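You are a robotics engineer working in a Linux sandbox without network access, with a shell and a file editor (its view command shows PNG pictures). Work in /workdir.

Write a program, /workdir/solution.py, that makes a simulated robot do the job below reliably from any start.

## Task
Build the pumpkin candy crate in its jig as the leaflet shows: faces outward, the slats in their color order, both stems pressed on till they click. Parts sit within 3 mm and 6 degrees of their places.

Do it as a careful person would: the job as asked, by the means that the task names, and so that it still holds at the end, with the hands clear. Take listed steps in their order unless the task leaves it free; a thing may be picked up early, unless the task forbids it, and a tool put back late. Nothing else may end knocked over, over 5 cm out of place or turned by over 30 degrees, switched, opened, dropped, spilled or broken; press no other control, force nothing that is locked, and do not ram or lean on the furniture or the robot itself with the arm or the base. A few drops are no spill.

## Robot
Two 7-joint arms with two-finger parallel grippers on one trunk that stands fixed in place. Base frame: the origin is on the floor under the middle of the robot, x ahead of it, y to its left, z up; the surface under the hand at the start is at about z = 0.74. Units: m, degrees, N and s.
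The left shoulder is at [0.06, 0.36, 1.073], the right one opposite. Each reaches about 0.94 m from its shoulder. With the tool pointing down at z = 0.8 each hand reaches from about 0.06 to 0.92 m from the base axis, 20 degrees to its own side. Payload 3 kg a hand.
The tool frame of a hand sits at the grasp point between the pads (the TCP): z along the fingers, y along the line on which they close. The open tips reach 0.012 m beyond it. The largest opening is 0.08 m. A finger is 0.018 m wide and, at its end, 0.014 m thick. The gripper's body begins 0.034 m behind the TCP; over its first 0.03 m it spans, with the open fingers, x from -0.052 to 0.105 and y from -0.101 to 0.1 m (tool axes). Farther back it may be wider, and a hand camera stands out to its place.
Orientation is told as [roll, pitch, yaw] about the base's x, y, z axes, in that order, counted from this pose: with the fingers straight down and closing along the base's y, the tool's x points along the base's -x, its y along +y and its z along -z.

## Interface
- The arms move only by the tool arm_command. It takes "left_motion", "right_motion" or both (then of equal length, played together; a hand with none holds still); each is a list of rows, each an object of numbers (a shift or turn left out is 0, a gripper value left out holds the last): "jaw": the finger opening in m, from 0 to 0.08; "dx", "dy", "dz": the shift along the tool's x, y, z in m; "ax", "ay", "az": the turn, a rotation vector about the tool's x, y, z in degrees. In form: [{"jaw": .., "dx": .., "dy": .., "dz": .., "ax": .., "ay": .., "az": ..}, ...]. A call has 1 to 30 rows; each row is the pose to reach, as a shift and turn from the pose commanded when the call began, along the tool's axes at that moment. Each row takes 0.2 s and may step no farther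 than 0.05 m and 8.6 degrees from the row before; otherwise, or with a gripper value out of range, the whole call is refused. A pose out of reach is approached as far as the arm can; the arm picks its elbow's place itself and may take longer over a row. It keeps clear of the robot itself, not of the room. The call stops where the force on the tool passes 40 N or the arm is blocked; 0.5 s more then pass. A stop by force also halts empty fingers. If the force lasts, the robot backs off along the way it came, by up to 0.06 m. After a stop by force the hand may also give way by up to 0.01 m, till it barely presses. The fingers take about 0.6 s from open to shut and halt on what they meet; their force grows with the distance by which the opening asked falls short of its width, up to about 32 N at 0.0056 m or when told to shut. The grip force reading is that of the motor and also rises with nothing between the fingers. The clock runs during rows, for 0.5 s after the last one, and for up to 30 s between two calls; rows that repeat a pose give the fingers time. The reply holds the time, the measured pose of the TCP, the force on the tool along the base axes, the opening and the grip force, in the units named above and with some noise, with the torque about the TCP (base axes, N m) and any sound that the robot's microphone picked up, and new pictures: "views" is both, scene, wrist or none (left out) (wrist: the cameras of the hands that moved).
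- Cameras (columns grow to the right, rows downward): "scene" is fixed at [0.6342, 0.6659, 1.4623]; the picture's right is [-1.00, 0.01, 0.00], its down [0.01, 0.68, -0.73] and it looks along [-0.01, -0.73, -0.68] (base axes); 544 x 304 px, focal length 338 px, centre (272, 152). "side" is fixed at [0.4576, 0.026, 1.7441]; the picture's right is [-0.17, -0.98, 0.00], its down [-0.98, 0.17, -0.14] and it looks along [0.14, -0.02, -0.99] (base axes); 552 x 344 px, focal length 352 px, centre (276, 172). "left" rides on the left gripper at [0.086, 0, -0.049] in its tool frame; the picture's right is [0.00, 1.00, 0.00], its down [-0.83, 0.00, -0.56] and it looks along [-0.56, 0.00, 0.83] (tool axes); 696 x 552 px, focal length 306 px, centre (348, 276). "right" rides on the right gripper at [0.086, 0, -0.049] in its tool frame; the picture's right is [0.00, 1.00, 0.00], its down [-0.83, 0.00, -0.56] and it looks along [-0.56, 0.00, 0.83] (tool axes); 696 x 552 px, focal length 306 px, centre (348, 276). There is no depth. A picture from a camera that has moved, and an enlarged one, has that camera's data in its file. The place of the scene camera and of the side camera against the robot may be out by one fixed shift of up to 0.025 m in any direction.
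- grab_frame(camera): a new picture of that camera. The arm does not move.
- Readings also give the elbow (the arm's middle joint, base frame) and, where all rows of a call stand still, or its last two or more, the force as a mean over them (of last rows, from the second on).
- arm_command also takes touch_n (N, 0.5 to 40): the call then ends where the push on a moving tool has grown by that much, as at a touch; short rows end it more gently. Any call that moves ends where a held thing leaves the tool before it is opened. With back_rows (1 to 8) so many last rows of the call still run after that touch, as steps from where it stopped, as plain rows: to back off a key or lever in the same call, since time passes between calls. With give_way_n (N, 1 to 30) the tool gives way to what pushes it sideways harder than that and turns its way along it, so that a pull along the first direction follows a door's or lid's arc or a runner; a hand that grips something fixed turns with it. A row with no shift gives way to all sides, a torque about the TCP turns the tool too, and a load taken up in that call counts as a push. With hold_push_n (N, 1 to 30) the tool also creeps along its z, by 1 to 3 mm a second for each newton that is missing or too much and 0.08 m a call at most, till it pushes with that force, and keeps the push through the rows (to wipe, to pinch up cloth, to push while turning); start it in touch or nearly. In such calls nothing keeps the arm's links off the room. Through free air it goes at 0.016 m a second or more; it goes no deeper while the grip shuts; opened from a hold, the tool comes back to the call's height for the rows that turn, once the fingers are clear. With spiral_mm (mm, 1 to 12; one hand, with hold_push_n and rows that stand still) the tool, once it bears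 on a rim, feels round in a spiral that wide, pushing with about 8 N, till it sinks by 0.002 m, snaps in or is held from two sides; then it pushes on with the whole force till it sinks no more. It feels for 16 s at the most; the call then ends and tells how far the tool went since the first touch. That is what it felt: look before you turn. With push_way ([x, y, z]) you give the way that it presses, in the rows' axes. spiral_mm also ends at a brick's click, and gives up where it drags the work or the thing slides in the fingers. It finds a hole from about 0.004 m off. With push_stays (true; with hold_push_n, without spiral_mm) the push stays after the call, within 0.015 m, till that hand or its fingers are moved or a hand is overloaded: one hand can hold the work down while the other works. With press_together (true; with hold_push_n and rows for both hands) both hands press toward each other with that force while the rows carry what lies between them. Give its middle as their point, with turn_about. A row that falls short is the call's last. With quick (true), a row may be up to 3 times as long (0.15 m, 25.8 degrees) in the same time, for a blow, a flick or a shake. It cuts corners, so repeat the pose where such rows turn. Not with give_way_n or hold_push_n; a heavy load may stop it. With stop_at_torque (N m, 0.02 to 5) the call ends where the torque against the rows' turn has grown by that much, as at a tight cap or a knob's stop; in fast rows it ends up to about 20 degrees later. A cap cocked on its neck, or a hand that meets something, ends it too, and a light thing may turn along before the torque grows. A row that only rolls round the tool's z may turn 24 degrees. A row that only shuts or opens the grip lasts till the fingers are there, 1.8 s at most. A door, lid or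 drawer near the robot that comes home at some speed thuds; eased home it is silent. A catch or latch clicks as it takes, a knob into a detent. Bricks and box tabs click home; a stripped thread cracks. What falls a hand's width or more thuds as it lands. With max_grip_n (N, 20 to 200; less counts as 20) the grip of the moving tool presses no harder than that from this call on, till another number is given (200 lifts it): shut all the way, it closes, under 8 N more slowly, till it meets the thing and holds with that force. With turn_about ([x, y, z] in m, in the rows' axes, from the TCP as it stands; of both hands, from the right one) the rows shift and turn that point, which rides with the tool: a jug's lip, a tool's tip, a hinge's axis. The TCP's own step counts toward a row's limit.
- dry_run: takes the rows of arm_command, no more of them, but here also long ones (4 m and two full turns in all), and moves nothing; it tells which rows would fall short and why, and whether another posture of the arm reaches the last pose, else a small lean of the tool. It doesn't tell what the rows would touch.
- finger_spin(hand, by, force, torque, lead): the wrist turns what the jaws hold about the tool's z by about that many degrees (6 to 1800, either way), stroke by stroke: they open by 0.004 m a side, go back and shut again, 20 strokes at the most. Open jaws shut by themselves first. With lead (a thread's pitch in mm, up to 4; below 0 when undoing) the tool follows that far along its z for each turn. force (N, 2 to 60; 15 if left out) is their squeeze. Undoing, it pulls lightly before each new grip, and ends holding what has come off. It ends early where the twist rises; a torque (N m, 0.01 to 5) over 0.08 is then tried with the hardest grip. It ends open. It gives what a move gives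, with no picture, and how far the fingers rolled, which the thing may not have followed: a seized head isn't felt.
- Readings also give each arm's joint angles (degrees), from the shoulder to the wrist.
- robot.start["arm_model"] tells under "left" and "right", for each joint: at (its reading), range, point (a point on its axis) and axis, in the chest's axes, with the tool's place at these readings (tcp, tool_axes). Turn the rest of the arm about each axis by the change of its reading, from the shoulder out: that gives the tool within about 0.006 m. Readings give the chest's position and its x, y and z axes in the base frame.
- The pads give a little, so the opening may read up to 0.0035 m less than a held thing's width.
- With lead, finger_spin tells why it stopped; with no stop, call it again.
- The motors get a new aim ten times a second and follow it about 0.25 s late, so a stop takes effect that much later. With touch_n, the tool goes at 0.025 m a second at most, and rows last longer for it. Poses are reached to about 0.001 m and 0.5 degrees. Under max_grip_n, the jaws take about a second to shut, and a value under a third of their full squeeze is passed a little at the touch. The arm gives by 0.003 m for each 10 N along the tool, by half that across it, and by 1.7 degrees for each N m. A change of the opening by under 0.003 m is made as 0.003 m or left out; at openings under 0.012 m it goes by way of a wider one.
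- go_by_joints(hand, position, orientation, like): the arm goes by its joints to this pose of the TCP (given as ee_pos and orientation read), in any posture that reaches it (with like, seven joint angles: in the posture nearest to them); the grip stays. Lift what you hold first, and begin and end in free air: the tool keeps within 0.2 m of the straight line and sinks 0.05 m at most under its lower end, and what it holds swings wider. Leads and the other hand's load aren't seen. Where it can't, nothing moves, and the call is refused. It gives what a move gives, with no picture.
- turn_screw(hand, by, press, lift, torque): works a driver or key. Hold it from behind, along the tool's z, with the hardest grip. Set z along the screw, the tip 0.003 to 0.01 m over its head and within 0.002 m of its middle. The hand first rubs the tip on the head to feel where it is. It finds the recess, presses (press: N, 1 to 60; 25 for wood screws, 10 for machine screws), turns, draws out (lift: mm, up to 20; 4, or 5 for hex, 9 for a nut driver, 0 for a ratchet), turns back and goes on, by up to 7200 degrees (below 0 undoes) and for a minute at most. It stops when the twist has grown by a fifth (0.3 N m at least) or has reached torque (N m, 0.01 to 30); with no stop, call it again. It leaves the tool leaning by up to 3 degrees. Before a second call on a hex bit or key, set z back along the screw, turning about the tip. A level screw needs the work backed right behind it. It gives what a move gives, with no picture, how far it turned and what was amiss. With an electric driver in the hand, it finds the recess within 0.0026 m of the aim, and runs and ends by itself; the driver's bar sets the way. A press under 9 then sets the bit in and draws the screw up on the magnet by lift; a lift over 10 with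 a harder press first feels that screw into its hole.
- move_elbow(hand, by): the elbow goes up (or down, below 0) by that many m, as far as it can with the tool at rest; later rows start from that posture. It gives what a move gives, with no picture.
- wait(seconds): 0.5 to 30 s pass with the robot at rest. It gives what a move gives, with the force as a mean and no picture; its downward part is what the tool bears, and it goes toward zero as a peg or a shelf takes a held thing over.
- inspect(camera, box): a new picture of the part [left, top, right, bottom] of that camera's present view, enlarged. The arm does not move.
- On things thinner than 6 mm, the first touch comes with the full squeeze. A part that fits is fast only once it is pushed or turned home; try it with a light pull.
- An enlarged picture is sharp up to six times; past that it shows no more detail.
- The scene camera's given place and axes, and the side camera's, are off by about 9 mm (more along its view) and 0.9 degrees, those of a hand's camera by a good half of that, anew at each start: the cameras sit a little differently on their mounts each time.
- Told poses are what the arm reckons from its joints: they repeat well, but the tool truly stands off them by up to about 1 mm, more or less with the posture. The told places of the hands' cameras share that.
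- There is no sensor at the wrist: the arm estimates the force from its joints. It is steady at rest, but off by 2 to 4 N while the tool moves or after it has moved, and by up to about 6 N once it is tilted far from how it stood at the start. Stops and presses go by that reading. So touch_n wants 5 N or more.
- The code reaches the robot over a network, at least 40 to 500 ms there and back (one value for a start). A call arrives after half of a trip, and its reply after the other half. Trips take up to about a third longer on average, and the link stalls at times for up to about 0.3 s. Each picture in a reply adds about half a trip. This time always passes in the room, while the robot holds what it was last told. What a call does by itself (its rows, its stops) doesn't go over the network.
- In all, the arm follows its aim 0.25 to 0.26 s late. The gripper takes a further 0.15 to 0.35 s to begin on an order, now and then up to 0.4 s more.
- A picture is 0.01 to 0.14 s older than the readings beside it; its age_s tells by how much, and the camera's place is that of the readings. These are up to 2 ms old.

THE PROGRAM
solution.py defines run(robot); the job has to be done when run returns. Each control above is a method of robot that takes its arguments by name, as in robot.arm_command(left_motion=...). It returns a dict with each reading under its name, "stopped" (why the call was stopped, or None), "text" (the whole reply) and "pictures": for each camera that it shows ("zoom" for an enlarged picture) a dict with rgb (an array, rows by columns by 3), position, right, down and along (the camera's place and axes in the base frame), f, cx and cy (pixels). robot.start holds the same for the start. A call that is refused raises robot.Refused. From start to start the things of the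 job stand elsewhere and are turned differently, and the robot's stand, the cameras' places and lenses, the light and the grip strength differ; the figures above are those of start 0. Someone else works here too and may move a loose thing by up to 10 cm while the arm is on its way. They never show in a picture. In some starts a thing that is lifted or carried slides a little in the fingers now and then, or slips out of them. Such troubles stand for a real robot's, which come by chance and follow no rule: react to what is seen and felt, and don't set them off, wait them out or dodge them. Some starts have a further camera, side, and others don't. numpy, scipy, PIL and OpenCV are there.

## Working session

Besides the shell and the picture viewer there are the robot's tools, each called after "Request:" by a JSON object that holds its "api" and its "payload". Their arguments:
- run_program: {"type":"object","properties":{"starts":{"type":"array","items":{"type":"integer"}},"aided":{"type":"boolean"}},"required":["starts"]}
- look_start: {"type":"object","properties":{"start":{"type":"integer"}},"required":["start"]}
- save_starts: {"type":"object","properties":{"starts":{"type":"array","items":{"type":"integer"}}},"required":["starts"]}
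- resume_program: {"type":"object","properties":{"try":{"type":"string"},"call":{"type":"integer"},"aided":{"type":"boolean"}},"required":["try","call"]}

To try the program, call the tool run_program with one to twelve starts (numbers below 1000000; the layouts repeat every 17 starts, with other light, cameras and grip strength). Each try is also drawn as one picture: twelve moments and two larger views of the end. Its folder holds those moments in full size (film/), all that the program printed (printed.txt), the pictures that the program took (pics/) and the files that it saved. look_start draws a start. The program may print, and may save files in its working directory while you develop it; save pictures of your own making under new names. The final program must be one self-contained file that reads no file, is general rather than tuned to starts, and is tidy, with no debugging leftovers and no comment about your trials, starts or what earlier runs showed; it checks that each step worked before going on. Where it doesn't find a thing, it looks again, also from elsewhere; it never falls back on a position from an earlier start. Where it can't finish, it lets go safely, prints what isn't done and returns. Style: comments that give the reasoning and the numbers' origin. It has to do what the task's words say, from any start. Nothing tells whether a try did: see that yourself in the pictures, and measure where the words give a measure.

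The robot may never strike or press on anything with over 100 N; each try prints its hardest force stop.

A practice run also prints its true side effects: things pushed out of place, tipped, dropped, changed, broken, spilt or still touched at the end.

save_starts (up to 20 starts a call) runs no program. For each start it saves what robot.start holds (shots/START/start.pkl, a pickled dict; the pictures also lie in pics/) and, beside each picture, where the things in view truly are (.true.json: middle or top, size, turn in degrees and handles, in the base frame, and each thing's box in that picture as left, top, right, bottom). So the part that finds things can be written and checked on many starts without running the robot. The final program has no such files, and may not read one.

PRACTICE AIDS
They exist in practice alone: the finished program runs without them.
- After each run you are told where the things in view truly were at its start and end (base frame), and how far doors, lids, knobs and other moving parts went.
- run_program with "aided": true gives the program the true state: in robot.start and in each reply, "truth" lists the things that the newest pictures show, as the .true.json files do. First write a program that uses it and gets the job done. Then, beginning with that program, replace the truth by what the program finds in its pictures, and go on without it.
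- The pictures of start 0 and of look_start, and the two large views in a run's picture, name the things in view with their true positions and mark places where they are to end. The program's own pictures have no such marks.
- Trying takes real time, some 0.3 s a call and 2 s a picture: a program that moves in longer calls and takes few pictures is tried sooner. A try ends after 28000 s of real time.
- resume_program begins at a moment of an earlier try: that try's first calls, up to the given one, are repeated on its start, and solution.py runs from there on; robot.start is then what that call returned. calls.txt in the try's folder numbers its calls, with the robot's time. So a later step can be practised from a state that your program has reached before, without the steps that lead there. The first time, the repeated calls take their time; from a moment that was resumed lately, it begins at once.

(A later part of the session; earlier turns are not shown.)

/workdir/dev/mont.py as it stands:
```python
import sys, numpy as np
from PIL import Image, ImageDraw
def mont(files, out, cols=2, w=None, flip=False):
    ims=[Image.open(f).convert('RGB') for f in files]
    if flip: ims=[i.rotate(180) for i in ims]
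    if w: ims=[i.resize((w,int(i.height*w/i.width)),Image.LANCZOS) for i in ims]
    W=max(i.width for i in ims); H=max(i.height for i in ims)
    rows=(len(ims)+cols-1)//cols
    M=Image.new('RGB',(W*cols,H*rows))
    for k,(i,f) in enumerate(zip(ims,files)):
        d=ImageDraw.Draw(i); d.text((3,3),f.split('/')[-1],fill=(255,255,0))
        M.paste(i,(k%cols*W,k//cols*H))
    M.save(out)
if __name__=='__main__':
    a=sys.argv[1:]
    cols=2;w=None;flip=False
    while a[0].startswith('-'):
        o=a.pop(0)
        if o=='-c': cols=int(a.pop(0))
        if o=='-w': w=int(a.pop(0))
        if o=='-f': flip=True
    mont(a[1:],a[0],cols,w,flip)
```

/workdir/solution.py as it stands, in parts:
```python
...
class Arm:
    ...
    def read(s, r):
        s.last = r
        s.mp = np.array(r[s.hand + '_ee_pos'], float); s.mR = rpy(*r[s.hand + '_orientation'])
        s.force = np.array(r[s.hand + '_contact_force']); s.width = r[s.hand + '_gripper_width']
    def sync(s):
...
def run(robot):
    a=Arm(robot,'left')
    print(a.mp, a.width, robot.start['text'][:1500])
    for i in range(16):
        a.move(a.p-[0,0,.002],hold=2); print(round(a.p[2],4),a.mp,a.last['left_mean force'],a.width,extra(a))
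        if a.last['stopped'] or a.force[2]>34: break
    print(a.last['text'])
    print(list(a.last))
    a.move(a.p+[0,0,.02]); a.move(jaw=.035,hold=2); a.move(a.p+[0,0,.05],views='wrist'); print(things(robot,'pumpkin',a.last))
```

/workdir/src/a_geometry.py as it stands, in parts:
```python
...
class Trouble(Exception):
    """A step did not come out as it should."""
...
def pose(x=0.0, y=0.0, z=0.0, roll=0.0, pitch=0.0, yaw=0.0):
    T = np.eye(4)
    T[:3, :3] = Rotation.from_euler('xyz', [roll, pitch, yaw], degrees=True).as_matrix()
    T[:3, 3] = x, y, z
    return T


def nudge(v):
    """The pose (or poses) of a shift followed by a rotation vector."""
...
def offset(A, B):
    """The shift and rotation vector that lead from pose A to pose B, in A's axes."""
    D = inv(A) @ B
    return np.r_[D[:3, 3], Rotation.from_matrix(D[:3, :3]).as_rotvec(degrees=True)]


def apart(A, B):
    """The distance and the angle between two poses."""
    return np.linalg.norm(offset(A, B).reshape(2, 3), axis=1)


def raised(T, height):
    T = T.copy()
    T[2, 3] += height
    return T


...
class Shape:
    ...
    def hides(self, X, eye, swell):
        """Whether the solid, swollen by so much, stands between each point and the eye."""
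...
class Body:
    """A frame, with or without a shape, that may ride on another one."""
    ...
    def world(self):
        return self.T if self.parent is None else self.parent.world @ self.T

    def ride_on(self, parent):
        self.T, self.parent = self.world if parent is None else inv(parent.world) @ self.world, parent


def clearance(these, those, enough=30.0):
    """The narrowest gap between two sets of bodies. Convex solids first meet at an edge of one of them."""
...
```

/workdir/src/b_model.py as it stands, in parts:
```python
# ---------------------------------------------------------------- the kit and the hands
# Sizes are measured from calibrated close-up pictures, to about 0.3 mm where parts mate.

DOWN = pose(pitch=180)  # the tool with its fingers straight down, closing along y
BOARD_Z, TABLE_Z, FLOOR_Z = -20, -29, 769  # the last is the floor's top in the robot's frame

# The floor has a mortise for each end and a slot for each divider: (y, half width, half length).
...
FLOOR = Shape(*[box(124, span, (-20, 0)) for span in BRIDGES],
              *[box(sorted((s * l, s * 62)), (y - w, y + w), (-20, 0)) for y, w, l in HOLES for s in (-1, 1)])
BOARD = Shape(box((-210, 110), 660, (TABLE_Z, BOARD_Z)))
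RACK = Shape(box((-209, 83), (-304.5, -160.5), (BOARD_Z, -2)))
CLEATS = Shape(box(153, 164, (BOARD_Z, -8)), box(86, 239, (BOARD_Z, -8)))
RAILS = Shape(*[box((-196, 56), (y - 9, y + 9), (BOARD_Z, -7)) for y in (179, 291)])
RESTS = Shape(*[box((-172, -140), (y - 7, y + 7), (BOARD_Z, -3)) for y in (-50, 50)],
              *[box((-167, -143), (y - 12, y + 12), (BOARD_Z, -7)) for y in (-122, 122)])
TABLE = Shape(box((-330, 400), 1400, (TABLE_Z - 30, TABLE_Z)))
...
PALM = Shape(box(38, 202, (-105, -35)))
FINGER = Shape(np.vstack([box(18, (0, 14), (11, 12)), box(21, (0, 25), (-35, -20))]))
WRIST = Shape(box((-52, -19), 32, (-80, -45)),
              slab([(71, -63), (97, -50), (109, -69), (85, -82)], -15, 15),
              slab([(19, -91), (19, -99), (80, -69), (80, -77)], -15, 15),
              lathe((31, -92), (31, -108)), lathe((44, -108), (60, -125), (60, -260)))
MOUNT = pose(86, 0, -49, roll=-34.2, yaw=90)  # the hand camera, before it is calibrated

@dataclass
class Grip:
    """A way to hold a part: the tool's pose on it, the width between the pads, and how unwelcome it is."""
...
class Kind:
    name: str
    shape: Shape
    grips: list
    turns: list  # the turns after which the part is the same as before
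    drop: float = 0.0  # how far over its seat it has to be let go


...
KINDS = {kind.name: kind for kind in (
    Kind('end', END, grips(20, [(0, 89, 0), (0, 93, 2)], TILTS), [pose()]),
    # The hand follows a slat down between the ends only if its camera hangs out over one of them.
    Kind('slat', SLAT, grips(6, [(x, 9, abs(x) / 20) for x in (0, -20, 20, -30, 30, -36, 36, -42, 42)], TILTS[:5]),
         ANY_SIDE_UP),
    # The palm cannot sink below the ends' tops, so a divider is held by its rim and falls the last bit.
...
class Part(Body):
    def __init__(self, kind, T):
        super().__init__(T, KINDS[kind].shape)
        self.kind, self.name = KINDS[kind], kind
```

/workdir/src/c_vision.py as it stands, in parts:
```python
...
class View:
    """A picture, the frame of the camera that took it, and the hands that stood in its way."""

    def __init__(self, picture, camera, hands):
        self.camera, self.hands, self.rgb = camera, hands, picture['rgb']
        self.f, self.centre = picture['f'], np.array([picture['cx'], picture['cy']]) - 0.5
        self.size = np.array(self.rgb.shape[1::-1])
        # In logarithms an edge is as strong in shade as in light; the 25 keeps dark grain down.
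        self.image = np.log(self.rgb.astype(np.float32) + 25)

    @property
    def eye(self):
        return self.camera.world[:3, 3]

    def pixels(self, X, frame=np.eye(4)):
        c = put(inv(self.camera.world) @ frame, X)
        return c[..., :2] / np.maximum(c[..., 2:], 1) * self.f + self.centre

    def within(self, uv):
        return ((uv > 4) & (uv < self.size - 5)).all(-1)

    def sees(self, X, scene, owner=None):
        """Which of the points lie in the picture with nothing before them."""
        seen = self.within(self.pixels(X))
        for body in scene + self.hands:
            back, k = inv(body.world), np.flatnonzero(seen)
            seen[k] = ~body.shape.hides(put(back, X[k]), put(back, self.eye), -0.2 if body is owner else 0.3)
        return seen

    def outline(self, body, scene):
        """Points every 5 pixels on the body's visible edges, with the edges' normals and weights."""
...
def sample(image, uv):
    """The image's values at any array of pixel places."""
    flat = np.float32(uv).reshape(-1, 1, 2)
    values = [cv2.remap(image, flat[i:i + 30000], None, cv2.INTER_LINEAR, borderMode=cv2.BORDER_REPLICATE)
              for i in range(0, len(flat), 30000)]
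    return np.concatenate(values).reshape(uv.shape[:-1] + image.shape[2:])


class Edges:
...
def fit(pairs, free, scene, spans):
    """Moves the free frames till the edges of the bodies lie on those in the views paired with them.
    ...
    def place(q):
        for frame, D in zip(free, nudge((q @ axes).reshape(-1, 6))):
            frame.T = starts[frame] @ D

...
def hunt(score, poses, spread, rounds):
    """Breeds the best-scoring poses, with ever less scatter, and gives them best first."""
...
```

```bash
cd /workdir; python3 - <<'E'
s=open('src/c_vision.py').read()
s=s.replace('''    """A picture, the frame of the camera that took it, and the hands that stood in its way."""

    def __init__(self, picture, camera, hands):
        self.camera, self.hands, self.rgb = camera, hands, picture['rgb']
''','''    """A picture, the tool and the mount that carried its camera, and the hands that stood in its way."""

    def __init__(self, picture, tool, mount, hands):
        self.tool, self.mount, self.hands, self.rgb = tool, mount, hands, picture['rgb']
''').replace('''        return self.camera.world[:3, 3]
''','''        return put(self.tool.world, self.mount.T[:3, 3])
''').replace("c = put(inv(self.camera.world) @ frame, X)","c = put(inv(self.tool.world @ self.mount.T) @ frame, X)")
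open('src/c_vision.py','w').write(s)
s=open('src/b_model.py').read()
s=s.replace("BOARD_Z, TABLE_Z, FLOOR_Z = -20, -29, 769  # the last is the floor's top in the robot's frame\n","BOARD_Z, TABLE_Z = -20, -29\nAHEAD = np.array([750, 0, 769])  # in the robot's frame: amid its work space, as high as the floor's top\n")
s=s.replace("    drop: float = 0.0  # how far over its seat it has to be let go\n","    drop: float = 0.0  # how far over its seat it has to be let go\n")
open('src/b_model.py','w').write(s)
E
cat > src/d_arm.py <<'E'
# ---------------------------------------------------------------- the arms

def hand(tool, opening):
    """The bodies of a hand on this frame: two fingers, the palm, the wrist."""
    return [Body(pose(yaw=yaw) @ pose(y=opening / 2), FINGER, tool) for yaw in (0, 180)] + [
        Body(np.eye(4), shape, tool) for shape in (PALM, WRIST)]


def aimed(target, heading, slope, distance):
    """The tool's pose whose camera looks at the target from so far, toward the heading and down the slope."""
    camera = pose(*target, yaw=heading) @ pose(pitch=slope - 55.8) @ DOWN @ pose(roll=-34.2, yaw=90)
    return camera @ pose(z=-distance) @ inv(MOUNT)


class Arm:
    """One arm with its hand and camera. Every move is reckoned from where the tool was last seen to be."""

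    def __init__(self, robot, side, stand):
        self.robot, self.side, self.stand = robot, side, stand
        self.sign = 1 if side == 'left' else -1
        start = robot.start
        shoulder = np.array(start['chest position']) + start['arm_model'][side]['point'][0] @ np.array(start['chest axes'])
        self.shoulder = 1000 * shoulder - AHEAD
        self.lens, self.mount = start['pictures'][side], Body(MOUNT)
        self.tool, self.load = Body(np.eye(4)), None
        self.note(start)

    def note(self, reply):
        """Takes in a reply's readings. The tool rides on the told pose, offset by what the pictures last showed."""
        told = pose(*(1000 * np.array(reply[self.side + '_ee_pos']) - AHEAD), *reply[self.side + '_orientation']) @ DOWN
        self.tool = Body(self.tool.T, parent=Body(told, parent=self.stand))
        self.opening = 1000 * reply[self.side + '_gripper_width']
        self.force = np.array(reply.get(self.side + '_mean force', reply[self.side + '_contact_force']))
        self.heard = reply.get('heard')
        if self.load:
            self.load.parent = self.tool

    def hand(self):
        return hand(self.tool, self.opening)

    def slack(self, T):
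        """How much farther the arm could stretch with the tool at T.

        By the arm model the last joint crosses 207 behind the TCP, the wrist lies 88 beside
        that, and the arm is 719 long from shoulder to wrist.
        """
        x, y, z = put(inv(T) @ self.stand.T, self.shoulder)
        return 719 - np.hypot(np.hypot(x, y) - 88, z + 207)

    def lean_and_yaw(self, T):
        """Splits the tool's orientation into a lean off the vertical and a yaw on the last joint's range."""
        lean = Rotation.align_vectors([T[:3, 2]], [[0, 0, -1]])[0]
        level = lean.as_matrix().T @ T[:3, :3] @ DOWN[:3, :3]
        x, y, _ = T[:3, 3] - put(self.stand.T, self.shoulder)
        # The last joint stands mid-range with the hand turned 45 inward of the arm's heading.
        middle = np.degrees(np.arctan2(y, x)) - 45 * self.sign
        turned = (np.degrees(np.arctan2(level[1, 0], level[0, 0])) - middle + 180) % 360 - 180
        return lean.as_rotvec(degrees=True), middle + turned, abs(turned)

    def line(self, A, B, step=40, turn=8):
        """The poses on the straight way from A to B, no more than a step and a turn apart."""
        a, b = (np.r_[T[:3, 3], lean, yaw] for T in (A, B) for lean, yaw, _ in [self.lean_and_yaw(T)])
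        angle = np.linalg.norm((b - a)[3:6]) + abs((b - a)[6])
        n = int(np.ceil(max(np.linalg.norm((b - a)[:3]) / step, angle / turn, 1e-3)))
        return [nudge(v[:6]) @ pose(yaw=v[6]) @ DOWN for v in np.linspace(a, b, n + 1)[1:]]

    def rows(self, start, poses, jaw=None):
        rows = [dict(zip(('dx', 'dy', 'dz', 'ax', 'ay', 'az'), (offset(start, T) / [1e3, 1e3, 1e3, 1, 1, 1]).tolist()))
                for T in poses]
        return {self.side + '_motion': rows if jaw is None else [dict(row, jaw=min(jaw, 80) / 1000) for row in rows]}

    def reaches(self, *poses):
        """Asks the robot whether the arm could pass through these poses in turn."""
        way = [T for A, B in zip((self.tool.world,) + poses, poses) for T in self.line(A, B, 400, 60)]
        return not any('fall short' in key for key in self.robot.dry_run(**self.rows(self.tool.world, way[:30])))

    def follow(self, poses, jaw=None, touch=None):
        """Runs through the poses and lets the arm settle. Tells whether a touch of so many N cut that short."""
        poses = [self.tool.world] + poses + poses[-1:] * 3
        guard = {'touch_n': touch} if touch else {}
        for i in range(0, len(poses) - 1, 22):  # 22 rows keep a call's turn under half a circle
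            reply = self.robot.arm_command(**self.rows(poses[i], poses[i + 1:i + 23], jaw), **guard)
            self.note(reply)
            stopped = reply['stopped'] or ''
            if self.load and ('left the tool' in stopped or self.opening < 2):
                self.load.lost = True
                self.unload()
                raise Trouble('it slipped from the fingers')
            if touch and 'as was asked' in stopped:
                return True
            if stopped or any('out of reach' in key for key in reply):
                raise Trouble(f'the {self.side} arm did not get there: {stopped or "out of reach"}')
        return False

    def move(self, T, step=20, **options):
        return self.follow(self.line(self.tool.world, T, step), **options)

    def set_jaws(self, opening):
        self.follow([self.tool.world] * 2, jaw=opening)

    def unload(self):
        if self.load:
            self.load.ride_on(None)
        self.load = None

    def travel(self, goal, obstacles, jaw=None):
        """Goes up, across and down to the goal, no higher than it takes to keep 12 mm from everything."""
        start, ghost = self.tool.world, Body(np.eye(4))
        moving = hand(ghost, max(self.opening, jaw or 0))
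        if self.load:
            moving.append(Body(self.load.T, self.load.shape, ghost))

        def free(T):
            ghost.T = T
            return self.slack(T) > 2 and clearance(moving, obstacles, 12) >= 12

        for back, top in product((0, 80, 160), np.arange(min(start[2, 3], goal[2, 3]), 420, 15)):
            corners = [raised(T, max(0, top - T[2, 3])) for T in (start, goal)]
            if back:  # a way round, nearer to the robot
                corners[1:1] = [pose(x=-back) @ T for T in corners]
            legs = list(zip([start] + corners, corners + [goal]))
            if all(map(free, corners)) and all(free(T) for A, B in legs[1:-1] for T in self.line(A, B, 15)):
                step = 20 if self.load else 40
                self.follow([T for A, B in legs for T in self.line(A, B, step)], jaw)
                return
        raise Trouble(f'there is no free way for the {self.side} hand')

    def picture(self, points, hands):
        """A picture enlarged to the points, up to the six times that stay sharp."""
        whole = View(self.lens, self.tool, self.mount, [])
        uv = whole.pixels(points).clip(0, whole.size)
        size = whole.size * np.clip((np.ptp(uv, axis=0) / whole.size).max(), 1 / 6, 1)
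        corner = ((uv.min(0) + uv.max(0) - size) / 2).clip(0, whole.size - size)
        reply = self.robot.inspect(camera=self.side, box=[round(v) for v in np.r_[corner, corner + size]])
        return View(reply['pictures']['zoom'], self.tool, self.mount, hands)


E
cat > src/e_job.py <<'E'
# ---------------------------------------------------------------- the job

ARM_PLAY = (0.8, 0.8, 0.8, 0.1, 0.1, 0.1)  # the tool stands up to 1 mm off its told pose
SEAT_PLAY = (0.5, 0.5, 0.2, 0.2, 0.2, 0.5)  # the joints of the kit have about 0.5 mm to either side
FINGER_GAP = 7  # on each side of a part, as the fingers go past it


@dataclass
class Seat:
    """Where a part belongs. It is free of everything at the height clear, and begins to mate at entry."""
    where: callable
    clear: float
    entry: float


@dataclass
class Plan:
    arm: Arm
    grip: Grip
    seat: Seat
    turn: np.ndarray

    def goal(self, height=0.0):
        return raised(self.seat.where() @ self.turn, height)


class Job:
    def __init__(self, robot):
        self.robot = robot
        self.stand = Body(np.eye(4))
        self.arms = self.left, self.right = [Arm(robot, side, self.stand) for side in ('left', 'right')]
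        self.floor, self.board, self.rack, self.rests = (Body(np.eye(4), s) for s in (FLOOR, BOARD, RACK, RESTS))
        self.fixtures = [self.floor, self.board, self.rack, self.rests] + [Body(np.eye(4), s) for s in (CLEATS, RAILS, TABLE)]
        # The board's slots fix where the parts wait; each one is looked at before it is taken.
        self.ends = [Part('end', pose(15, y, -2)) for y in (-190, -275)]
        self.dividers = [Part('divider', pose(-145, y, -2)) for y in (-190, -275)]
        self.slats = [Part('slat', pose(-175 + 42 * i, 235, -4, yaw=90)) for i in range(6)]
        self.dowel = Part('dowel', pose(-156, 0, -4, yaw=90))
        self.parts = self.ends + self.dividers + self.slats + [self.dowel]
        self.placed = []

    def other(self, arm):
        return self.right if arm is self.left else self.left

    def scene(self, *without):
        return [body for body in self.fixtures + self.parts if body not in without]

    def obstacles(self, arm):
        return self.scene(arm.load) + self.other(arm).hand()

    def travel(self, arm, goal, jaw=None):
        arm.tool.T = np.eye(4)
        arm.travel(goal, self.obstacles(arm), jaw)

    def park(self, *arms):
        for arm in arms:
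            post = aimed((-50, 40 * arm.sign, 0), -60 * arm.sign, 45, 600)
            if apart(arm.tool.world, post)[0] > 10:
                self.travel(arm, post)

    # ------------------------------------------------------------ looking

    def picture(self, arm, points):
        arm.tool.T = np.eye(4)
        return arm.picture(points, arm.hand()[:3] + self.other(arm).hand())

    def watch(self, arm, target, stations):
        """Takes the camera to the first (heading, slope, distance) from which the target is in plain view."""
        hands = self.other(arm).hand()
        for heading, slope, distance in stations:
            T = aimed(target, heading, slope, distance)
            eye, moving = put(T, MOUNT[:3, 3]), hand(Body(T), arm.opening)
            hidden = any(b.shape.hides(put(inv(b.world), [target]), put(inv(b.world), eye), 10)[0] for b in hands[2:])
            if (arm.slack(T) > 10 and not hidden and clearance(moving, hands, 60) >= 60
                    and clearance(moving, self.scene()) >= 30 and arm.reaches(T)):
                self.travel(arm, T)
                return True
        return False

    def find_kit(self):
        """Finds the board anywhere in view by its colours: dark floor and slats, orange ends, pale wood."""
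        swatches = [((95, 65, 50), product(range(-50, 51, 20), range(-95, 96, 19), [0])),
                    ((235, 190, 125), product((-125, -105, -85, 85, 100), range(-140, 141, 20), [BOARD_Z])),
                    ((200, 85, 20), product(range(-35, 66, 25), (-190, -275), (50, 75, 100))),
                    ((65, 65, 55), product(range(-175, 36, 42), range(175, 296, 30), [3]))]
        X, expected = map(np.array, zip(*[(p, np.log(np.add(c, 25))) for c, points in swatches for p in points]))
        expected -= expected.mean(0)
        for x, y in ((-250, 220), (-330, 330)):
            for arm in self.arms:
                arm.move(pose(x, y * arm.sign, 300) @ DOWN, step=40)
            views = [self.picture(arm, box(2000, 2000, 0)) for arm in self.arms]

            def likeness(poses):
                total = 0
                for view in views:
                    uv = view.pixels(np.einsum('nij,kj->nki', poses[:, :3, :3], X) + poses[:, None, :3, 3])
                    inside = view.within(uv)[..., None]
                    seen = sample(cv2.GaussianBlur(view.image, (0, 0), 1.5), uv) * inside
                    seen -= seen.sum(1, keepdims=True) / inside.sum(1, keepdims=True).clip(1) * inside
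                    total = total + (seen * expected).sum((1, 2)) / np.sqrt((seen ** 2).sum((1, 2)) + 5)
                return total

            guesses = nudge(RNG.uniform(-1, 1, (20000, 6)) * [200, 350, 0, 0, 0, 180])
            self.stand.T = inv(hunt(likeness, guesses, np.array([15, 15, 0, 0, 0, 6]), 7)[0])
            free = {self.stand: (6, 6, 1, 0, 0, 1), **{arm.mount: (3, 3, 3, 0.5, 0.5, 0.5) for arm in self.arms}}
            fit(list(product(views, self.landmarks())), free, self.scene(), (16, 8, 0))
            if support(views, self.floor, self.scene()) > 0.3:
                return views
            self.stand.T = np.eye(4)
        raise Trouble('the kit is nowhere in view')

    def landmarks(self):
        """What stands still and has clear edges."""
        return [self.floor, self.board, self.rack] + [
            part for part in self.parts if part.parent is None and not part.lost and part.kind.name != 'stem']

    def calibrate(self):
        """Fits the kit's place and both cameras' mounts to pictures from all round; turned views tell them apart."""
        views = self.find_kit()
        for arm in self.arms:
            s = arm.sign
            self.park(self.other(arm))
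            for target, heading, slope in (((-60, 130 * s, 0), 0, 56), ((-60, 200 * s, 0), -75 * s, 45),
                                           ((-60, 60 * s, 0), -25 * s, 35), ((-80, 60 * s, 0), 50 * s, 56)):
                if self.watch(arm, target, [(heading, slope, d) for d in (300, 350, 400)]):
                    views.append(self.picture(arm, box(2000, 2000, 0)))
        self.park(*self.arms)
        free = {self.stand: (3, 3, 1.5, 0.1, 0.1, 0.5), **{arm.mount: (3, 3, 3, 0.5, 0.5, 0.5) for arm in self.arms}}
        fit(list(product(views, self.landmarks())), free, self.scene(), (10, 5))
        for end in self.ends:
            self.find_face(end, views)
        free.update({view.tool: np.multiply(ARM_PLAY, 0.5) for view in views})
        fit(list(product(views, self.landmarks())), free, self.scene(), (0, 0))
        return views

    def colours(self, views, body, X):
        """The colours (as logarithms) of these points of the body, wherever they are seen."""
        X = put(body.world, X)
        return np.vstack([sample(view.image, view.pixels(X))[view.sees(X, self.scene(), body)] for view in views])

    def find_face(self, end, views):
        """Turns the end's model so that its +y is the side with the black eyes and mouth."""
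        dark = []
        for y in (10, -10):
            red = self.colours(views, end, list(product(range(-38, 39, 2), [y], range(20, 93, 2))))[:, 0]
            # A face blackens about a quarter of this field, a back none of it; unseen counts as in between.
            dark.append(np.mean(red < np.percentile(red, 70) - 0.6) if len(red) > 700 else 0.08)
        if abs(dark[0] - dark[1]) < 0.03:
            raise Trouble("an end's face cannot be told from its back")
        if dark[1] > dark[0]:
            end.T = end.T @ pose(yaw=180)

    def sort_slats(self, views):
        """Puts the slats in the leaflet's order: black, green, purple. Green less blue tells the three apart."""
        X = list(product(range(-70, 71, 5), (-3, 3), (3, 6, 9)))
        tint = {slat: np.median(self.colours(views, slat, X), axis=0) @ (0, 1, -1) for slat in self.slats}
        purple, black, green = np.reshape(sorted(self.slats, key=tint.get), (3, 2))
        if min(tint[black[0]] - tint[purple[1]], tint[green[0]] - tint[black[1]]) < 0.08:
            raise Trouble('the slats are not two each of three colours')
        self.slats = [*black, *green, *purple]
        for slat, colour in zip(self.slats, np.repeat(['black', 'green', 'purple'], 2)):
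            slat.name = colour + ' slat'

    def measure(self, part, arms, play, around=None):
        """Looks at the part, and fits it together with what stands near it. Gives the support for the fit."""
        points = put(part.world, part.shape.corners)
        if around is not None:
            points = np.vstack([points, put(around, part.shape.corners)])
        points = np.vstack([points + corner for corner in box(50, 50, 30)])
        views = [self.picture(arm, points) for arm in arms]
        scene = self.scene()
        fixed = [body for body in self.landmarks() if body is not part]
        free = {view.tool: ARM_PLAY for view in views}
        fit(list(product(views, fixed)), free, scene, (3,))
        # A held part can slide and pivot between the pads, but hardly across them.
        holder = part.parent
        pivot = Body(np.eye(4), parent=holder) if holder else Body(part.world)
        part.ride_on(pivot)
        fit([(view, part) for view in views], {pivot: play}, scene, (3 * max(play[:3]), max(play[:3])))
        free[pivot] = np.multiply(play, 0.5)
        free.update({end: SEAT_PLAY for end in self.ends if end in self.placed and end is not part})
        fit(list(product(views, fixed + [part])), free, scene, (0, 0))
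        part.ride_on(holder)
        return support(views, part, scene)

    # ------------------------------------------------------------ choosing a hand and a grip

    def room(self, part, grip, T, heights):
        """The clearance of a hand that lets go of the part at T, and at so many mm above."""
        ghost, others = Body(np.eye(4)), self.scene(part)
        bodies, gap = hand(ghost, grip.width + 2 * FINGER_GAP), 8
        for height in heights:
            ghost.T = raised(T @ grip.T, height)
            gap = clearance(bodies, others, gap)
            if gap < 0:
                return gap
        ghost.T = grip.T
        return clearance(bodies[2:], [Body(np.eye(4), part.shape)], gap)

    def strain(self, arm, T):
        """A cost for working at T: near full stretch, or near the last joint's stops, the arm is less exact."""
        slack, turned = min(arm.slack(T), arm.slack(raised(T, 90))), arm.lean_and_yaw(T)[2]
        return np.inf if slack < 4 or turned > 155 else 0.25 * max(0, 30 - slack) + 0.05 * max(0, turned - 110)

    def plan(self, part, seats):
        """The hand, grip and seat that cost least and leave room both where the part is and where it goes."""
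        options = []
        for arm, grip in product(self.arms, part.kind.grips):
            here = part.world @ grip.T
            cost = grip.cost + self.strain(arm, here)
            if cost == np.inf or here[2, 2] > -0.5:
                continue
            for seat, turn in product(seats, part.kind.turns):
                plan = Plan(arm, grip, seat, turn)
                there = plan.goal(part.kind.drop) @ grip.T
                if there[2, 2] < -0.3:
                    spin = abs(arm.lean_and_yaw(here)[1] - arm.lean_and_yaw(there)[1])
                    way = np.linalg.norm(here[:3, 3] - there[:3, 3])
                    options.append((cost + self.strain(arm, there) + 0.03 * spin + 0.003 * way, plan))
        best, best_cost = None, np.inf
        for cost, plan in sorted(options, key=lambda option: option[0]):
            if cost >= best_cost:
                break
            gap = self.room(part, plan.grip, plan.goal(part.kind.drop), (0, 15, 35, 60, 90))
            if gap > 0:
                gap = min(gap, self.room(part, plan.grip, part.world, (0, 15, 35, 60)))
            cost += 1.5 * max(0, 5 - gap)
            if gap > 0 and cost < best_cost:
                here, there = part.world @ plan.grip.T, plan.goal() @ plan.grip.T
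                over = raised(there, plan.seat.clear + 15)
                if plan.arm.reaches(raised(here, 60), here, raised(here, 40), over, there):
                    best, best_cost = plan, cost
        return best

    # ------------------------------------------------------------ moving a part

    def pick(self, part, arm, grip):
        opening = grip.width + 2 * FINGER_GAP
        self.travel(arm, raised(part.world @ grip.T, 60), opening)
        if self.measure(part, [arm], (1, 1, 0.3, 0.5, 0.5, 1)) < 0.2:
            part.lost = True
            raise Trouble('it is not where it was')
        if arm.move(part.world @ grip.T, step=5, touch=12):
            raise Trouble('the fingers met something on their way to it')
        arm.set_jaws(0)
        if abs(arm.opening - grip.width) > 4:
            part.lost = True
            raise Trouble('the fingers did not close on it')
        part.T, part.parent, arm.load = inv(grip.T), arm.tool, part
        arm.move(raised(arm.tool.world, 25), step=6)

    def line_up(self, part, plan, height):
        """Brings the part's lowest corners over where they belong, till the cameras find them within 0.4 mm."""
        arm, corners = plan.arm, part.shape.corners
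        z = put(plan.goal(), corners)[:, 2]
        tips = corners[z < z.min() + 1.5]
        for tolerance in (0.4, 0.4, 0.5, 0.6, 0.8, 1.0):
            arm.move(plan.goal(height) @ inv(part.T), step=6, touch=12)
            self.measure_held(part, plan)
            miss = put(part.world, tips) - put(plan.goal(height), tips)
            if np.abs(miss[:, :2].mean(0)).max() < tolerance and np.abs(miss).max() < 2 * tolerance + 0.3:
                return
        raise Trouble('it will not line up')

    def measure_held(self, part, plan):
        if self.measure(part, self.arms, (2.5, 0.4, 2.5, 0.5, 3, 0.5)) < 0.2:
            raise Trouble('it is not seen in the fingers')

    def insert(self, part, plan):
        arm, seat, watcher = plan.arm, plan.seat, self.other(plan.arm)
        self.travel(arm, plan.goal(seat.clear + 15) @ inv(part.T))
        target = put(plan.goal(seat.entry), part.shape.corners.mean(0))
        self.watch(watcher, target, [(-watcher.sign * heading, slope, distance) for distance in (320, 390)
                                     for slope in (35, 45) for heading in (50, 35, 65, 20, 80)])
        self.measure_held(part, plan)
        if seat.clear > seat.entry:
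            self.line_up(part, plan, seat.clear + 4)
        for _ in range(4):
            self.line_up(part, plan, seat.entry + 3)
            # A long way down is begun with a short one: a part that has caught on a rim shows by lagging behind.
            for height in [seat.entry - 9] * (seat.entry > 25) + [part.kind.drop or -1]:
                arm.move(raised(arm.tool.world, plan.goal(height)[2, 3] - part.world[2, 3]), step=4, touch=12)
                self.measure_held(part, plan)
                if self.misfit(part, plan.goal(max(height, 0))) > 2.5:
                    break
            else:
                return
            arm.move(raised(arm.tool.world, plan.goal(seat.entry + 10)[2, 3] - part.world[2, 3]), step=6)
            self.measure_held(part, plan)
        raise Trouble('it will not go in')

    def misfit(self, part, T):
        """How far the farthest corner of the part is from where it would be at T."""
        return np.linalg.norm(put(part.world, part.shape.corners) - put(T, part.shape.corners), axis=1).max()

    def let_go(self, arm, width):
        arm.unload()
        arm.set_jaws(width + 2 * FINGER_GAP)
        arm.move(raised(arm.tool.world, 45), step=8)

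    def deliver(self, part, seats):
        """Takes the part to one of the seats, and strikes that one off."""
        self.park(*self.arms)
        plan = self.plan(part, seats)
        if not plan:
            raise Trouble('no hand has room for it')
        self.pick(part, plan.arm, plan.grip)
        self.insert(part, plan)
        self.let_go(plan.arm, plan.grip.width)
        part.T = plan.goal()
        if self.measure(part, self.arms, (1, 1, 2, 1.5, 1.5, 1)) < 0.2 or self.misfit(part, plan.goal()) > 2.5:
            raise Trouble('it does not sit right')
        self.placed.append(part)
        seats.remove(plan.seat)
        self.park(self.other(plan.arm), plan.arm)

    def between_ends(self, x, z):
        """The pose of a part that spans the two ends as they really stand, so far from their middles."""
        a, b = sorted((put(end.world, (x * end.world[0, 0], 0, 100)) for end in self.ends), key=lambda p: p[1])
        return pose(*(a + b)[:2] / 2, z, yaw=np.degrees(np.arctan2(*(b - a)[1::-1])))

    def steps(self):
        """The leaflet's steps: the parts of each, and their seats."""
        yield self.ends, [Seat(lambda s=s: pose(0, 82 * s, 0, yaw=90 - 90 * s), 15, 15) for s in (1, -1)]
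        for level in range(3):
            z = 13 + 26 * level  # a slat's lower edge meets the grooves' lips at 106
            yield self.slats[2 * level:2 * level + 2], [
                Seat(lambda x=x, z=z: self.between_ends(x, z), 119 - z, 119 - z) for x in (48, -48)]
        # A divider has only 2.5 mm to either side as it passes the slats' top edges at 78.
        yield self.dividers, [Seat(lambda y=y: pose(0, y, 0), 93, 15) for y in (24, -24)]
        yield [self.dowel], [Seat(lambda: self.between_ends(0, 104.5), 13.5, 13.5)]

    def build(self):
        views = self.calibrate()
        self.sort_slats(views)
        for parts, seats in self.steps():
            for part in parts:
                self.deliver(part, seats)
                print(f'The {part.name} is in place.')


def run(robot):
    job = Job(robot)
    try:
        job.build()
    except (Trouble, robot.Refused) as trouble:
        print('Not finished:', trouble)
E
python3 - <<'E'
s=open('/workdir/src/b_model.py').read()
s=s.replace("        self.kind, self.name = KINDS[kind], kind\n","        self.kind, self.name, self.lost = KINDS[kind], kind, False\n")
open('/workdir/src/b_model.py','w').write(s)
s=open('/workdir/src/e_job.py').read()
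s=s.replace("@dataclass\nclass Seat","@dataclass(eq=False)\nclass Seat")
open('/workdir/src/e_job.py','w').write(s)
E
cat > dev/dbg.py <<'E'


# ======== practice only ========
import time, pickle, traceback
_run, _fit, _support = run, fit, support
_n = [0]; _J = [None]; _t0 = time.process_time()
np.set_printoptions(precision=2, suppress=True, linewidth=200)
def _log(*a): print(f'[{time.process_time() - _t0:5.0f}]', *a)
def _draw(view, bodies, scene):
    im = view.rgb.copy()
    for b in bodies:
        X, uv, n, w = view.outline(b, scene)
        for (u, v), k in zip(uv, w):
            cv2.circle(im, (int(u * 16), int(v * 16)), 10, (0, 255, 255) if k == 1 else (255, 0, 255), -1, cv2.LINE_AA, 4)
    return im
def support(views, body, scene):
    s = _support(views, body, scene)
    if _J[0] is not None and getattr(_J[0], '_quiet', False): return s
    _n[0] += 1
    j = _J[0]
    ims = [_draw(v, [body] + [b for b in j.landmarks() if b is not body], scene) for v in views[:4]]
    cv2.imwrite(f'v{_n[0]:03d}.jpg', np.hstack([cv2.resize(i, (696, 552)) for i in ims])[..., ::-1], [1, 88])
    j._views = views
    _log(f'  v{_n[0]:03d} support {s:.2f}', getattr(body, 'name', ''), _six(body.world), 'bias', *[offset(np.eye(4), v.tool.T)[:3] for v in views[:2]])
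    return s
def _six(T): return np.r_[T[:3, 3], Rotation.from_matrix(T[:3, :3]).as_euler('xyz', degrees=True)].round(1).tolist()
def _wrap(cls, name, after=None, before=None):
    f = getattr(cls, name, None)
    if f is None: return
    def g(self, *a, **k):
        if before: before(self, *a, **k)
        r = f(self, *a, **k)
        if after: after(self, r, *a, **k)
        return r
    setattr(cls, name, g)
def _truth(j, name):
    r = j.robot.grab_frame(camera='scene')
    return [(put(j.stand.T, np.array(t['centre']) * 1000 - AHEAD).round(0).tolist(), t['yaw'], t['tilt']) for t in r.get('truth', []) if name in t['name']]
_wrap(Job, '__init__', lambda j, r, robot: _J.__setitem__(0, j))
def _cal(j, views):
    _log('kit', _six(pose(*AHEAD) @ inv(j.stand.T)), 'mounts', *[offset(MOUNT, a.mount.T) for a in j.arms], len(views), 'views; ends', [round(e.T[0, 0]) for e in j.ends])
    for k in range(0, len(views), 4): support(views[k:k + 4], j.floor, j.scene())
_wrap(Job, 'calibrate', _cal)
_wrap(Job, 'sort_slats', lambda j, r, v: _log('slats', [int(s.T[0, 3]) for s in j.slats]))
def _plan(j, p, part, *a, **k):
    if p is None: _log('plan', part.name, None); return
    g = p.goal(part.kind.drop) @ p.grip.T
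    _log(f'call {_calls[0]} plan', part.name, p.arm.side, 'grip', _six(p.grip.T @ DOWN), 'to', _six(g @ DOWN), 'slack', round(p.arm.slack(part.world @ p.grip.T)), round(p.arm.slack(g)),
         'room', round(j.room(part, p.grip, part.world, (0, 15)), 1), round(j.room(part, p.grip, p.goal(part.kind.drop), (0, 15, 35)), 1))
_wrap(Job, 'plan', _plan)
_wrap(Job, 'measure_held', lambda j, r, part, plan: _log('    off seat', offset(np.eye(4), pose(*-plan.goal()[:3, 3]) @ part.world @ inv(plan.goal()) @ pose(*plan.goal()[:3, 3])), 'in hand', offset(np.eye(4), part.T @ plan.grip.T), 'w', plan.arm.opening, 'F', plan.arm.force))
_wrap(Arm, 'follow', lambda a, r, *x, **k: (r or a.heard) and _log('   touch' if r else '   ', a.side, a.force, 'heard', a.heard))
_calls = [0]
class _Robot:
    def __init__(s, r): s._r = r
    def __getattr__(s, k):
        v = getattr(s._r, k)
        if k in ('arm_command', 'inspect', 'grab_frame', 'dry_run', 'wait', 'go_by_joints', 'move_elbow'):
            def g(**kw):
                _calls[0] += 1
                r = v(**kw)
                if k == 'dry_run':
                    for key in r:
                        if 'fall short' in key: _log('   dry', key[:5], r[key][:170])
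                elif r.get('stopped') and 'as was asked' not in r['stopped']: _log('   STOP', r['stopped'][:120])
                return r
            return g
        return v
_Tinit = Trouble.__init__
def _tr(self, *a):
    _Tinit(self, *a); _log(f'call {_calls[0]} TROUBLE', *a)
Trouble.__init__ = _tr
def run(robot):
    import sys, io
    out = sys.stdout; sys.stdout = buf = io.StringIO()
    try:
        _run(_Robot(robot))
    except Exception:
        traceback.print_exc(file=buf)
    finally:
        sys.stdout = out
    text = buf.getvalue(); open('log.txt', 'w').write(text)
    keep = [l for l in text.splitlines() if 'TROUBLE' in l or 'Error' in l or 'Not ' in l]
    print('placed', len(_J[0].placed), 'calls', _calls[0], 'cpu', round(time.process_time() - _t0), '|', ' | '.join(keep)[-500:])
E
cat > dev/build.sh <<'E'
#!/bin/bash
# build.sh [final]
cd /workdir
if [ "$1" = final ]; then cat src/*.py > solution.py; else cat src/*.py dev/dbg.py > solution.py; fi
python3 -c "import solution" && wc -l solution.py
E
chmod +x dev/build.sh; dev/build.sh
```

```text
969 solution.py
```

Request:
{"api": "run_program", "payload": {"starts": [0]}}

```text
start 0: the program ran to its end; ended at 143 s after 89 calls; force stops 0; side effects: none; picture: runs/009_start0/film.png
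truly, at the start (base frame, m): pumpkin end middle [0.766, -0.18, 0.815], turned 90.0 degrees; crate divider middle [0.606, -0.18, 0.794], turned -90.0 degrees; pumpkin end middle [0.766, -0.265, 0.815], turned -90.0 degrees; crate divider middle [0.606, -0.265, 0.794], turned -90.0 degrees; black crate slat middle [0.66, 0.245, 0.765], turned -90.0 degrees; black crate slat middle [0.786, 0.245, 0.765], turned -90.0 degrees; green crate slat middle [0.576, 0.245, 0.765], turned -90.0 degrees; green crate slat middle [0.702, 0.245, 0.765], turned -90.0 degrees; purple crate slat middle [0.618, 0.245, 0.765], turned -90.0 degrees; purple crate slat middle [0.744, 0.245, 0.765], turned -90.0 degrees; dowel handle middle [0.595, 0.01, 0.765], turned -90.0 degrees; pumpkin stem middle [0.596, 0.132, 0.772], turned -90.0 degrees; pumpkin stem middle [0.631, -0.102, 0.76], turned 105.0 degrees; folded orange t-shirt middle [0.706, 0.496, 0.771], turned -89.0 degrees; folded orange t-shirt middle [0.716, 0.5, 0.75], turned -91.0 degrees; crate assembly board middle [0.701, 0.01, 0.753], turned -90.0 degrees
truly, at the end (base frame, m): pumpkin end middle [0.75, 0.093, 0.817], turned 90.0 degrees; crate divider middle [0.606, -0.18, 0.794], turned -90.0 degrees; pumpkin end middle [0.751, -0.071, 0.817], turned -90.0 degrees; crate divider middle [0.606, -0.265, 0.794], turned -90.0 degrees; black crate slat middle [0.66, 0.245, 0.765], turned -90.0 degrees; black crate slat middle [0.786, 0.245, 0.765], turned -90.0 degrees; green crate slat middle [0.576, 0.245, 0.765], turned -90.0 degrees; green crate slat middle [0.702, 0.245, 0.765], turned -90.0 degrees; purple crate slat middle [0.618, 0.245, 0.765], turned -90.0 degrees; purple crate slat middle [0.744, 0.245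, 0.765], turned -90.0 degrees; dowel handle middle [0.595, 0.01, 0.765], turned -90.0 degrees; pumpkin stem middle [0.596, 0.132, 0.772], turned -90.0 degrees; pumpkin stem middle [0.631, -0.102, 0.76], turned 105.0 degrees
placed 2 calls 89 cpu 19 | [   19] call 89 TROUBLE no hand has room for it | Not finished: no hand has room for it
```

```bash
cd /workdir; ls runs/009_start0 | tr '\n' ' '; cut -c1-220 runs/009_start0/log.txt
```

```text
calls.txt film film.png log.txt pics printed.txt solution.py v001.jpg v002.jpg v003.jpg v004.jpg v005.jpg v006.jpg v007.jpg v008.jpg v009.jpg v010.jpg v011.jpg v012.jpg v013.jpg v014.jpg v015.jpg v016.jpg v017.jpg v018.jpg [    4]   v001 support 0.77  [0.0, 0.0, 0.0, 0.0, 0.0, 0.0] bias [0. 0. 0.] [0. 0. 0.]
[    8] kit [751.0, 10.2, 768.8, 0.0, -0.1, 0.1] mounts [-4.71  1.59  2.31 -0.28  0.5  -0.03] [ 1.11 -1.24 -5.66  0.04 -0.3  -0.34] 10 views; ends [1, -1]
[    9]   v002 support 0.74  [0.0, 0.0, 0.0, 0.0, 0.0, 0.0] bias [-0.37 -0.05 -0.29] [-0.02 -0.07  0.02]
[    9]   v003 support 0.75  [0.0, 0.0, 0.0, 0.0, 0.0, 0.0] bias [ 0.15 -0.04  0.31] [ 0.08  0.09 -0.12]
[    9]   v004 support 0.81  [0.0, 0.0, 0.0, 0.0, 0.0, 0.0] bias [-0.01 -0.07  0.19] [ 0.03  0.15 -0.13]
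[    9] slats [35, -91, -49, -175, -7, -133]
[    9] call 32 plan end right grip [0.0, 0.0, 89.0, 0.0, -20.0, 0.0] to [0.0, 82.0, 89.0, 0.0, -20.0, 0.0] slack 140 35 room 3.8 3.8
[   10]   v005 support 0.69 end [16.1, -190.0, -2.6, 0.1, -0.2, 0.2] bias [-0.68  0.49  0.03]
[   11]   v006 support 0.54 end [0.3, 82.2, 31.2, -0.0, -0.4, -0.3] bias [ 0.65  0.3  -0.89] [ 0.21  0.94 -0.51]
[   11]     off seat [ 0.32  0.16 31.19 -0.02 -0.39 -0.29] in hand [ 0.33 -0.98 -0.5   0.35 -0.25  0.13] w 20.0 F [ 0.88 -1.38 -1.17]
[   11]   v007 support 0.54 end [-0.1, 81.8, 17.8, -0.0, 0.1, -0.2] bias [ 0.56  0.52 -1.07] [ 0.42  0.88 -0.3 ]
[   11]     off seat [-0.09 -0.17 17.81 -0.04  0.09 -0.21] in hand [ 0.36 -0.91 -0.5   0.34 -0.23  0.06] w 20.0 F [ 2.56  0.63 -1.29]
[   12]   v008 support 0.55 end [1.9, 81.0, 0.6, -0.3, -1.2, -0.4] bias [ 0.31  0.21 -0.84] [ 0.1   0.6  -0.26]
[   12]     off seat [ 1.91 -1.03  0.58 -0.34 -1.17 -0.42] in hand [ 0.37 -1.1  -1.23  0.67 -1.36  0.15] w 20.0 F [ 1.54 -0.76  1.26]
[   13]   v009 support 0.54 end [1.0, 80.9, 23.5, -0.2, -0.1, -0.3] bias [ 0.14  0.95 -0.61] [-0.01  0.44 -0.08]
[   13]     off seat [ 0.99 -1.13 23.49 -0.19 -0.14 -0.33] in hand [ 0.35 -1.   -0.43  0.53 -0.54  0.12] w 20.0 F [ 1.84 -0.76 -2.62]
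[   13]   v010 support 0.54 end [-0.0, 81.9, 18.0, -0.2, -0.1, 0.2] bias [ 0.24  0.94 -0.78] [ 0.01  0.6  -0.47]
[   13]     off seat [-0.03 -0.06 18.02 -0.19 -0.12  0.22] in hand [ 0.39 -0.98 -0.42  0.51 -0.51  0.11] w 20.0 F [ 1.65 -0.55 -1.02]
[   14]   v011 support 0.54 end [1.5, 81.0, 0.5, -0.4, -1.1, 0.0] bias [ 0.03  0.18 -1.11] [ 0.12  0.62 -0.3 ]
[   14]     off seat [ 1.46 -0.97  0.54 -0.39 -1.07  0.03] in hand [ 0.37 -1.1  -1.15  0.66 -1.31  0.16] w 20.0 F [ 1.83 -1.18  0.99]
[   15]   v012 support 0.61 end [0.3, 82.0, -0.3, -0.2, -0.5, 0.4] bias [ 0.67  0.51 -1.06] [ 0.24  0.43 -0.17]
The end is in place.
[   15] call 64 plan end right grip [0.0, 0.0, 89.0, 0.0, -0.0, 180.0] to [0.0, -82.0, 89.0, 0.0, -0.0, -0.0] slack 94 59 room 8 8
[   15]   v013 support 0.69 end [15.4, -275.5, -2.1, 0.3, 0.1, 179.9] bias [-0.84  0.73  0.08]
[   16]   v014 support 0.57 end [1.1, -83.0, 30.4, 0.3, 0.7, -180.0] bias [-0.58 -0.28  0.15] [-0.23  0.3  -0.23]
[   16]     off seat [ 1.07 -0.96 30.42 -0.33 -0.66  0.01] in hand [-0.12 -0.58 -0.49  0.33 -0.71 -0.23] w 20.0 F [ 1.59 -0.85 -1.99]
[   17]   v015 support 0.57 end [0.0, -82.8, 18.2, 0.3, 0.1, 180.0] bias [-0.75 -0.31  0.07] [-0.19 -0.07  0.05]
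[   17]     off seat [ 0.04 -0.81 18.18 -0.33 -0.09 -0.04] in hand [-0.13 -0.65 -0.43  0.36 -0.67 -0.16] w 20.0 F [ 2.   -0.9  -0.78]
[   17]   v016 support 0.57 end [0.2, -82.1, 17.8, -0.2, 0.2, 180.0] bias [-0.93 -0.29  0.05] [-0.21 -0.06  0.08]
[   17]     off seat [ 0.21 -0.14 17.8   0.16 -0.16 -0.03] in hand [-0.17 -0.65 -0.5   0.38 -0.75 -0.16] w 20.0 F [ 1.42 -1.33 -0.57]
[   18]   v017 support 0.60 end [-0.2, -81.7, -0.3, -0.2, -0.2, -179.8] bias [-1.17 -0.37  0.07] [-0.44  0.09  0.05]
[   18]     off seat [-0.21  0.29 -0.34  0.18  0.19  0.17] in hand [ 0.02 -0.49 -0.13  0.09 -0.33 -0.3 ] w 20.0 F [-0.17 -1.86  2.  ]
[   19]   v018 support 0.62 end [-0.2, -81.7, -0.3, -0.1, -0.0, -179.8] bias [-1.15 -0.43 -0.08] [-0.18 -0.12 -0.03]
The end is in place.
[   19] plan black slat None
[   19] call 89 TROUBLE no hand has room for it
Not finished: no hand has room for it
```

```bash
cd /workdir; python3 dev/mont.py -c 1 -w 1392 /tmp/a.png runs/009_start0/v007.jpg runs/009_start0/v008.jpg
```

```text
(no output)
```

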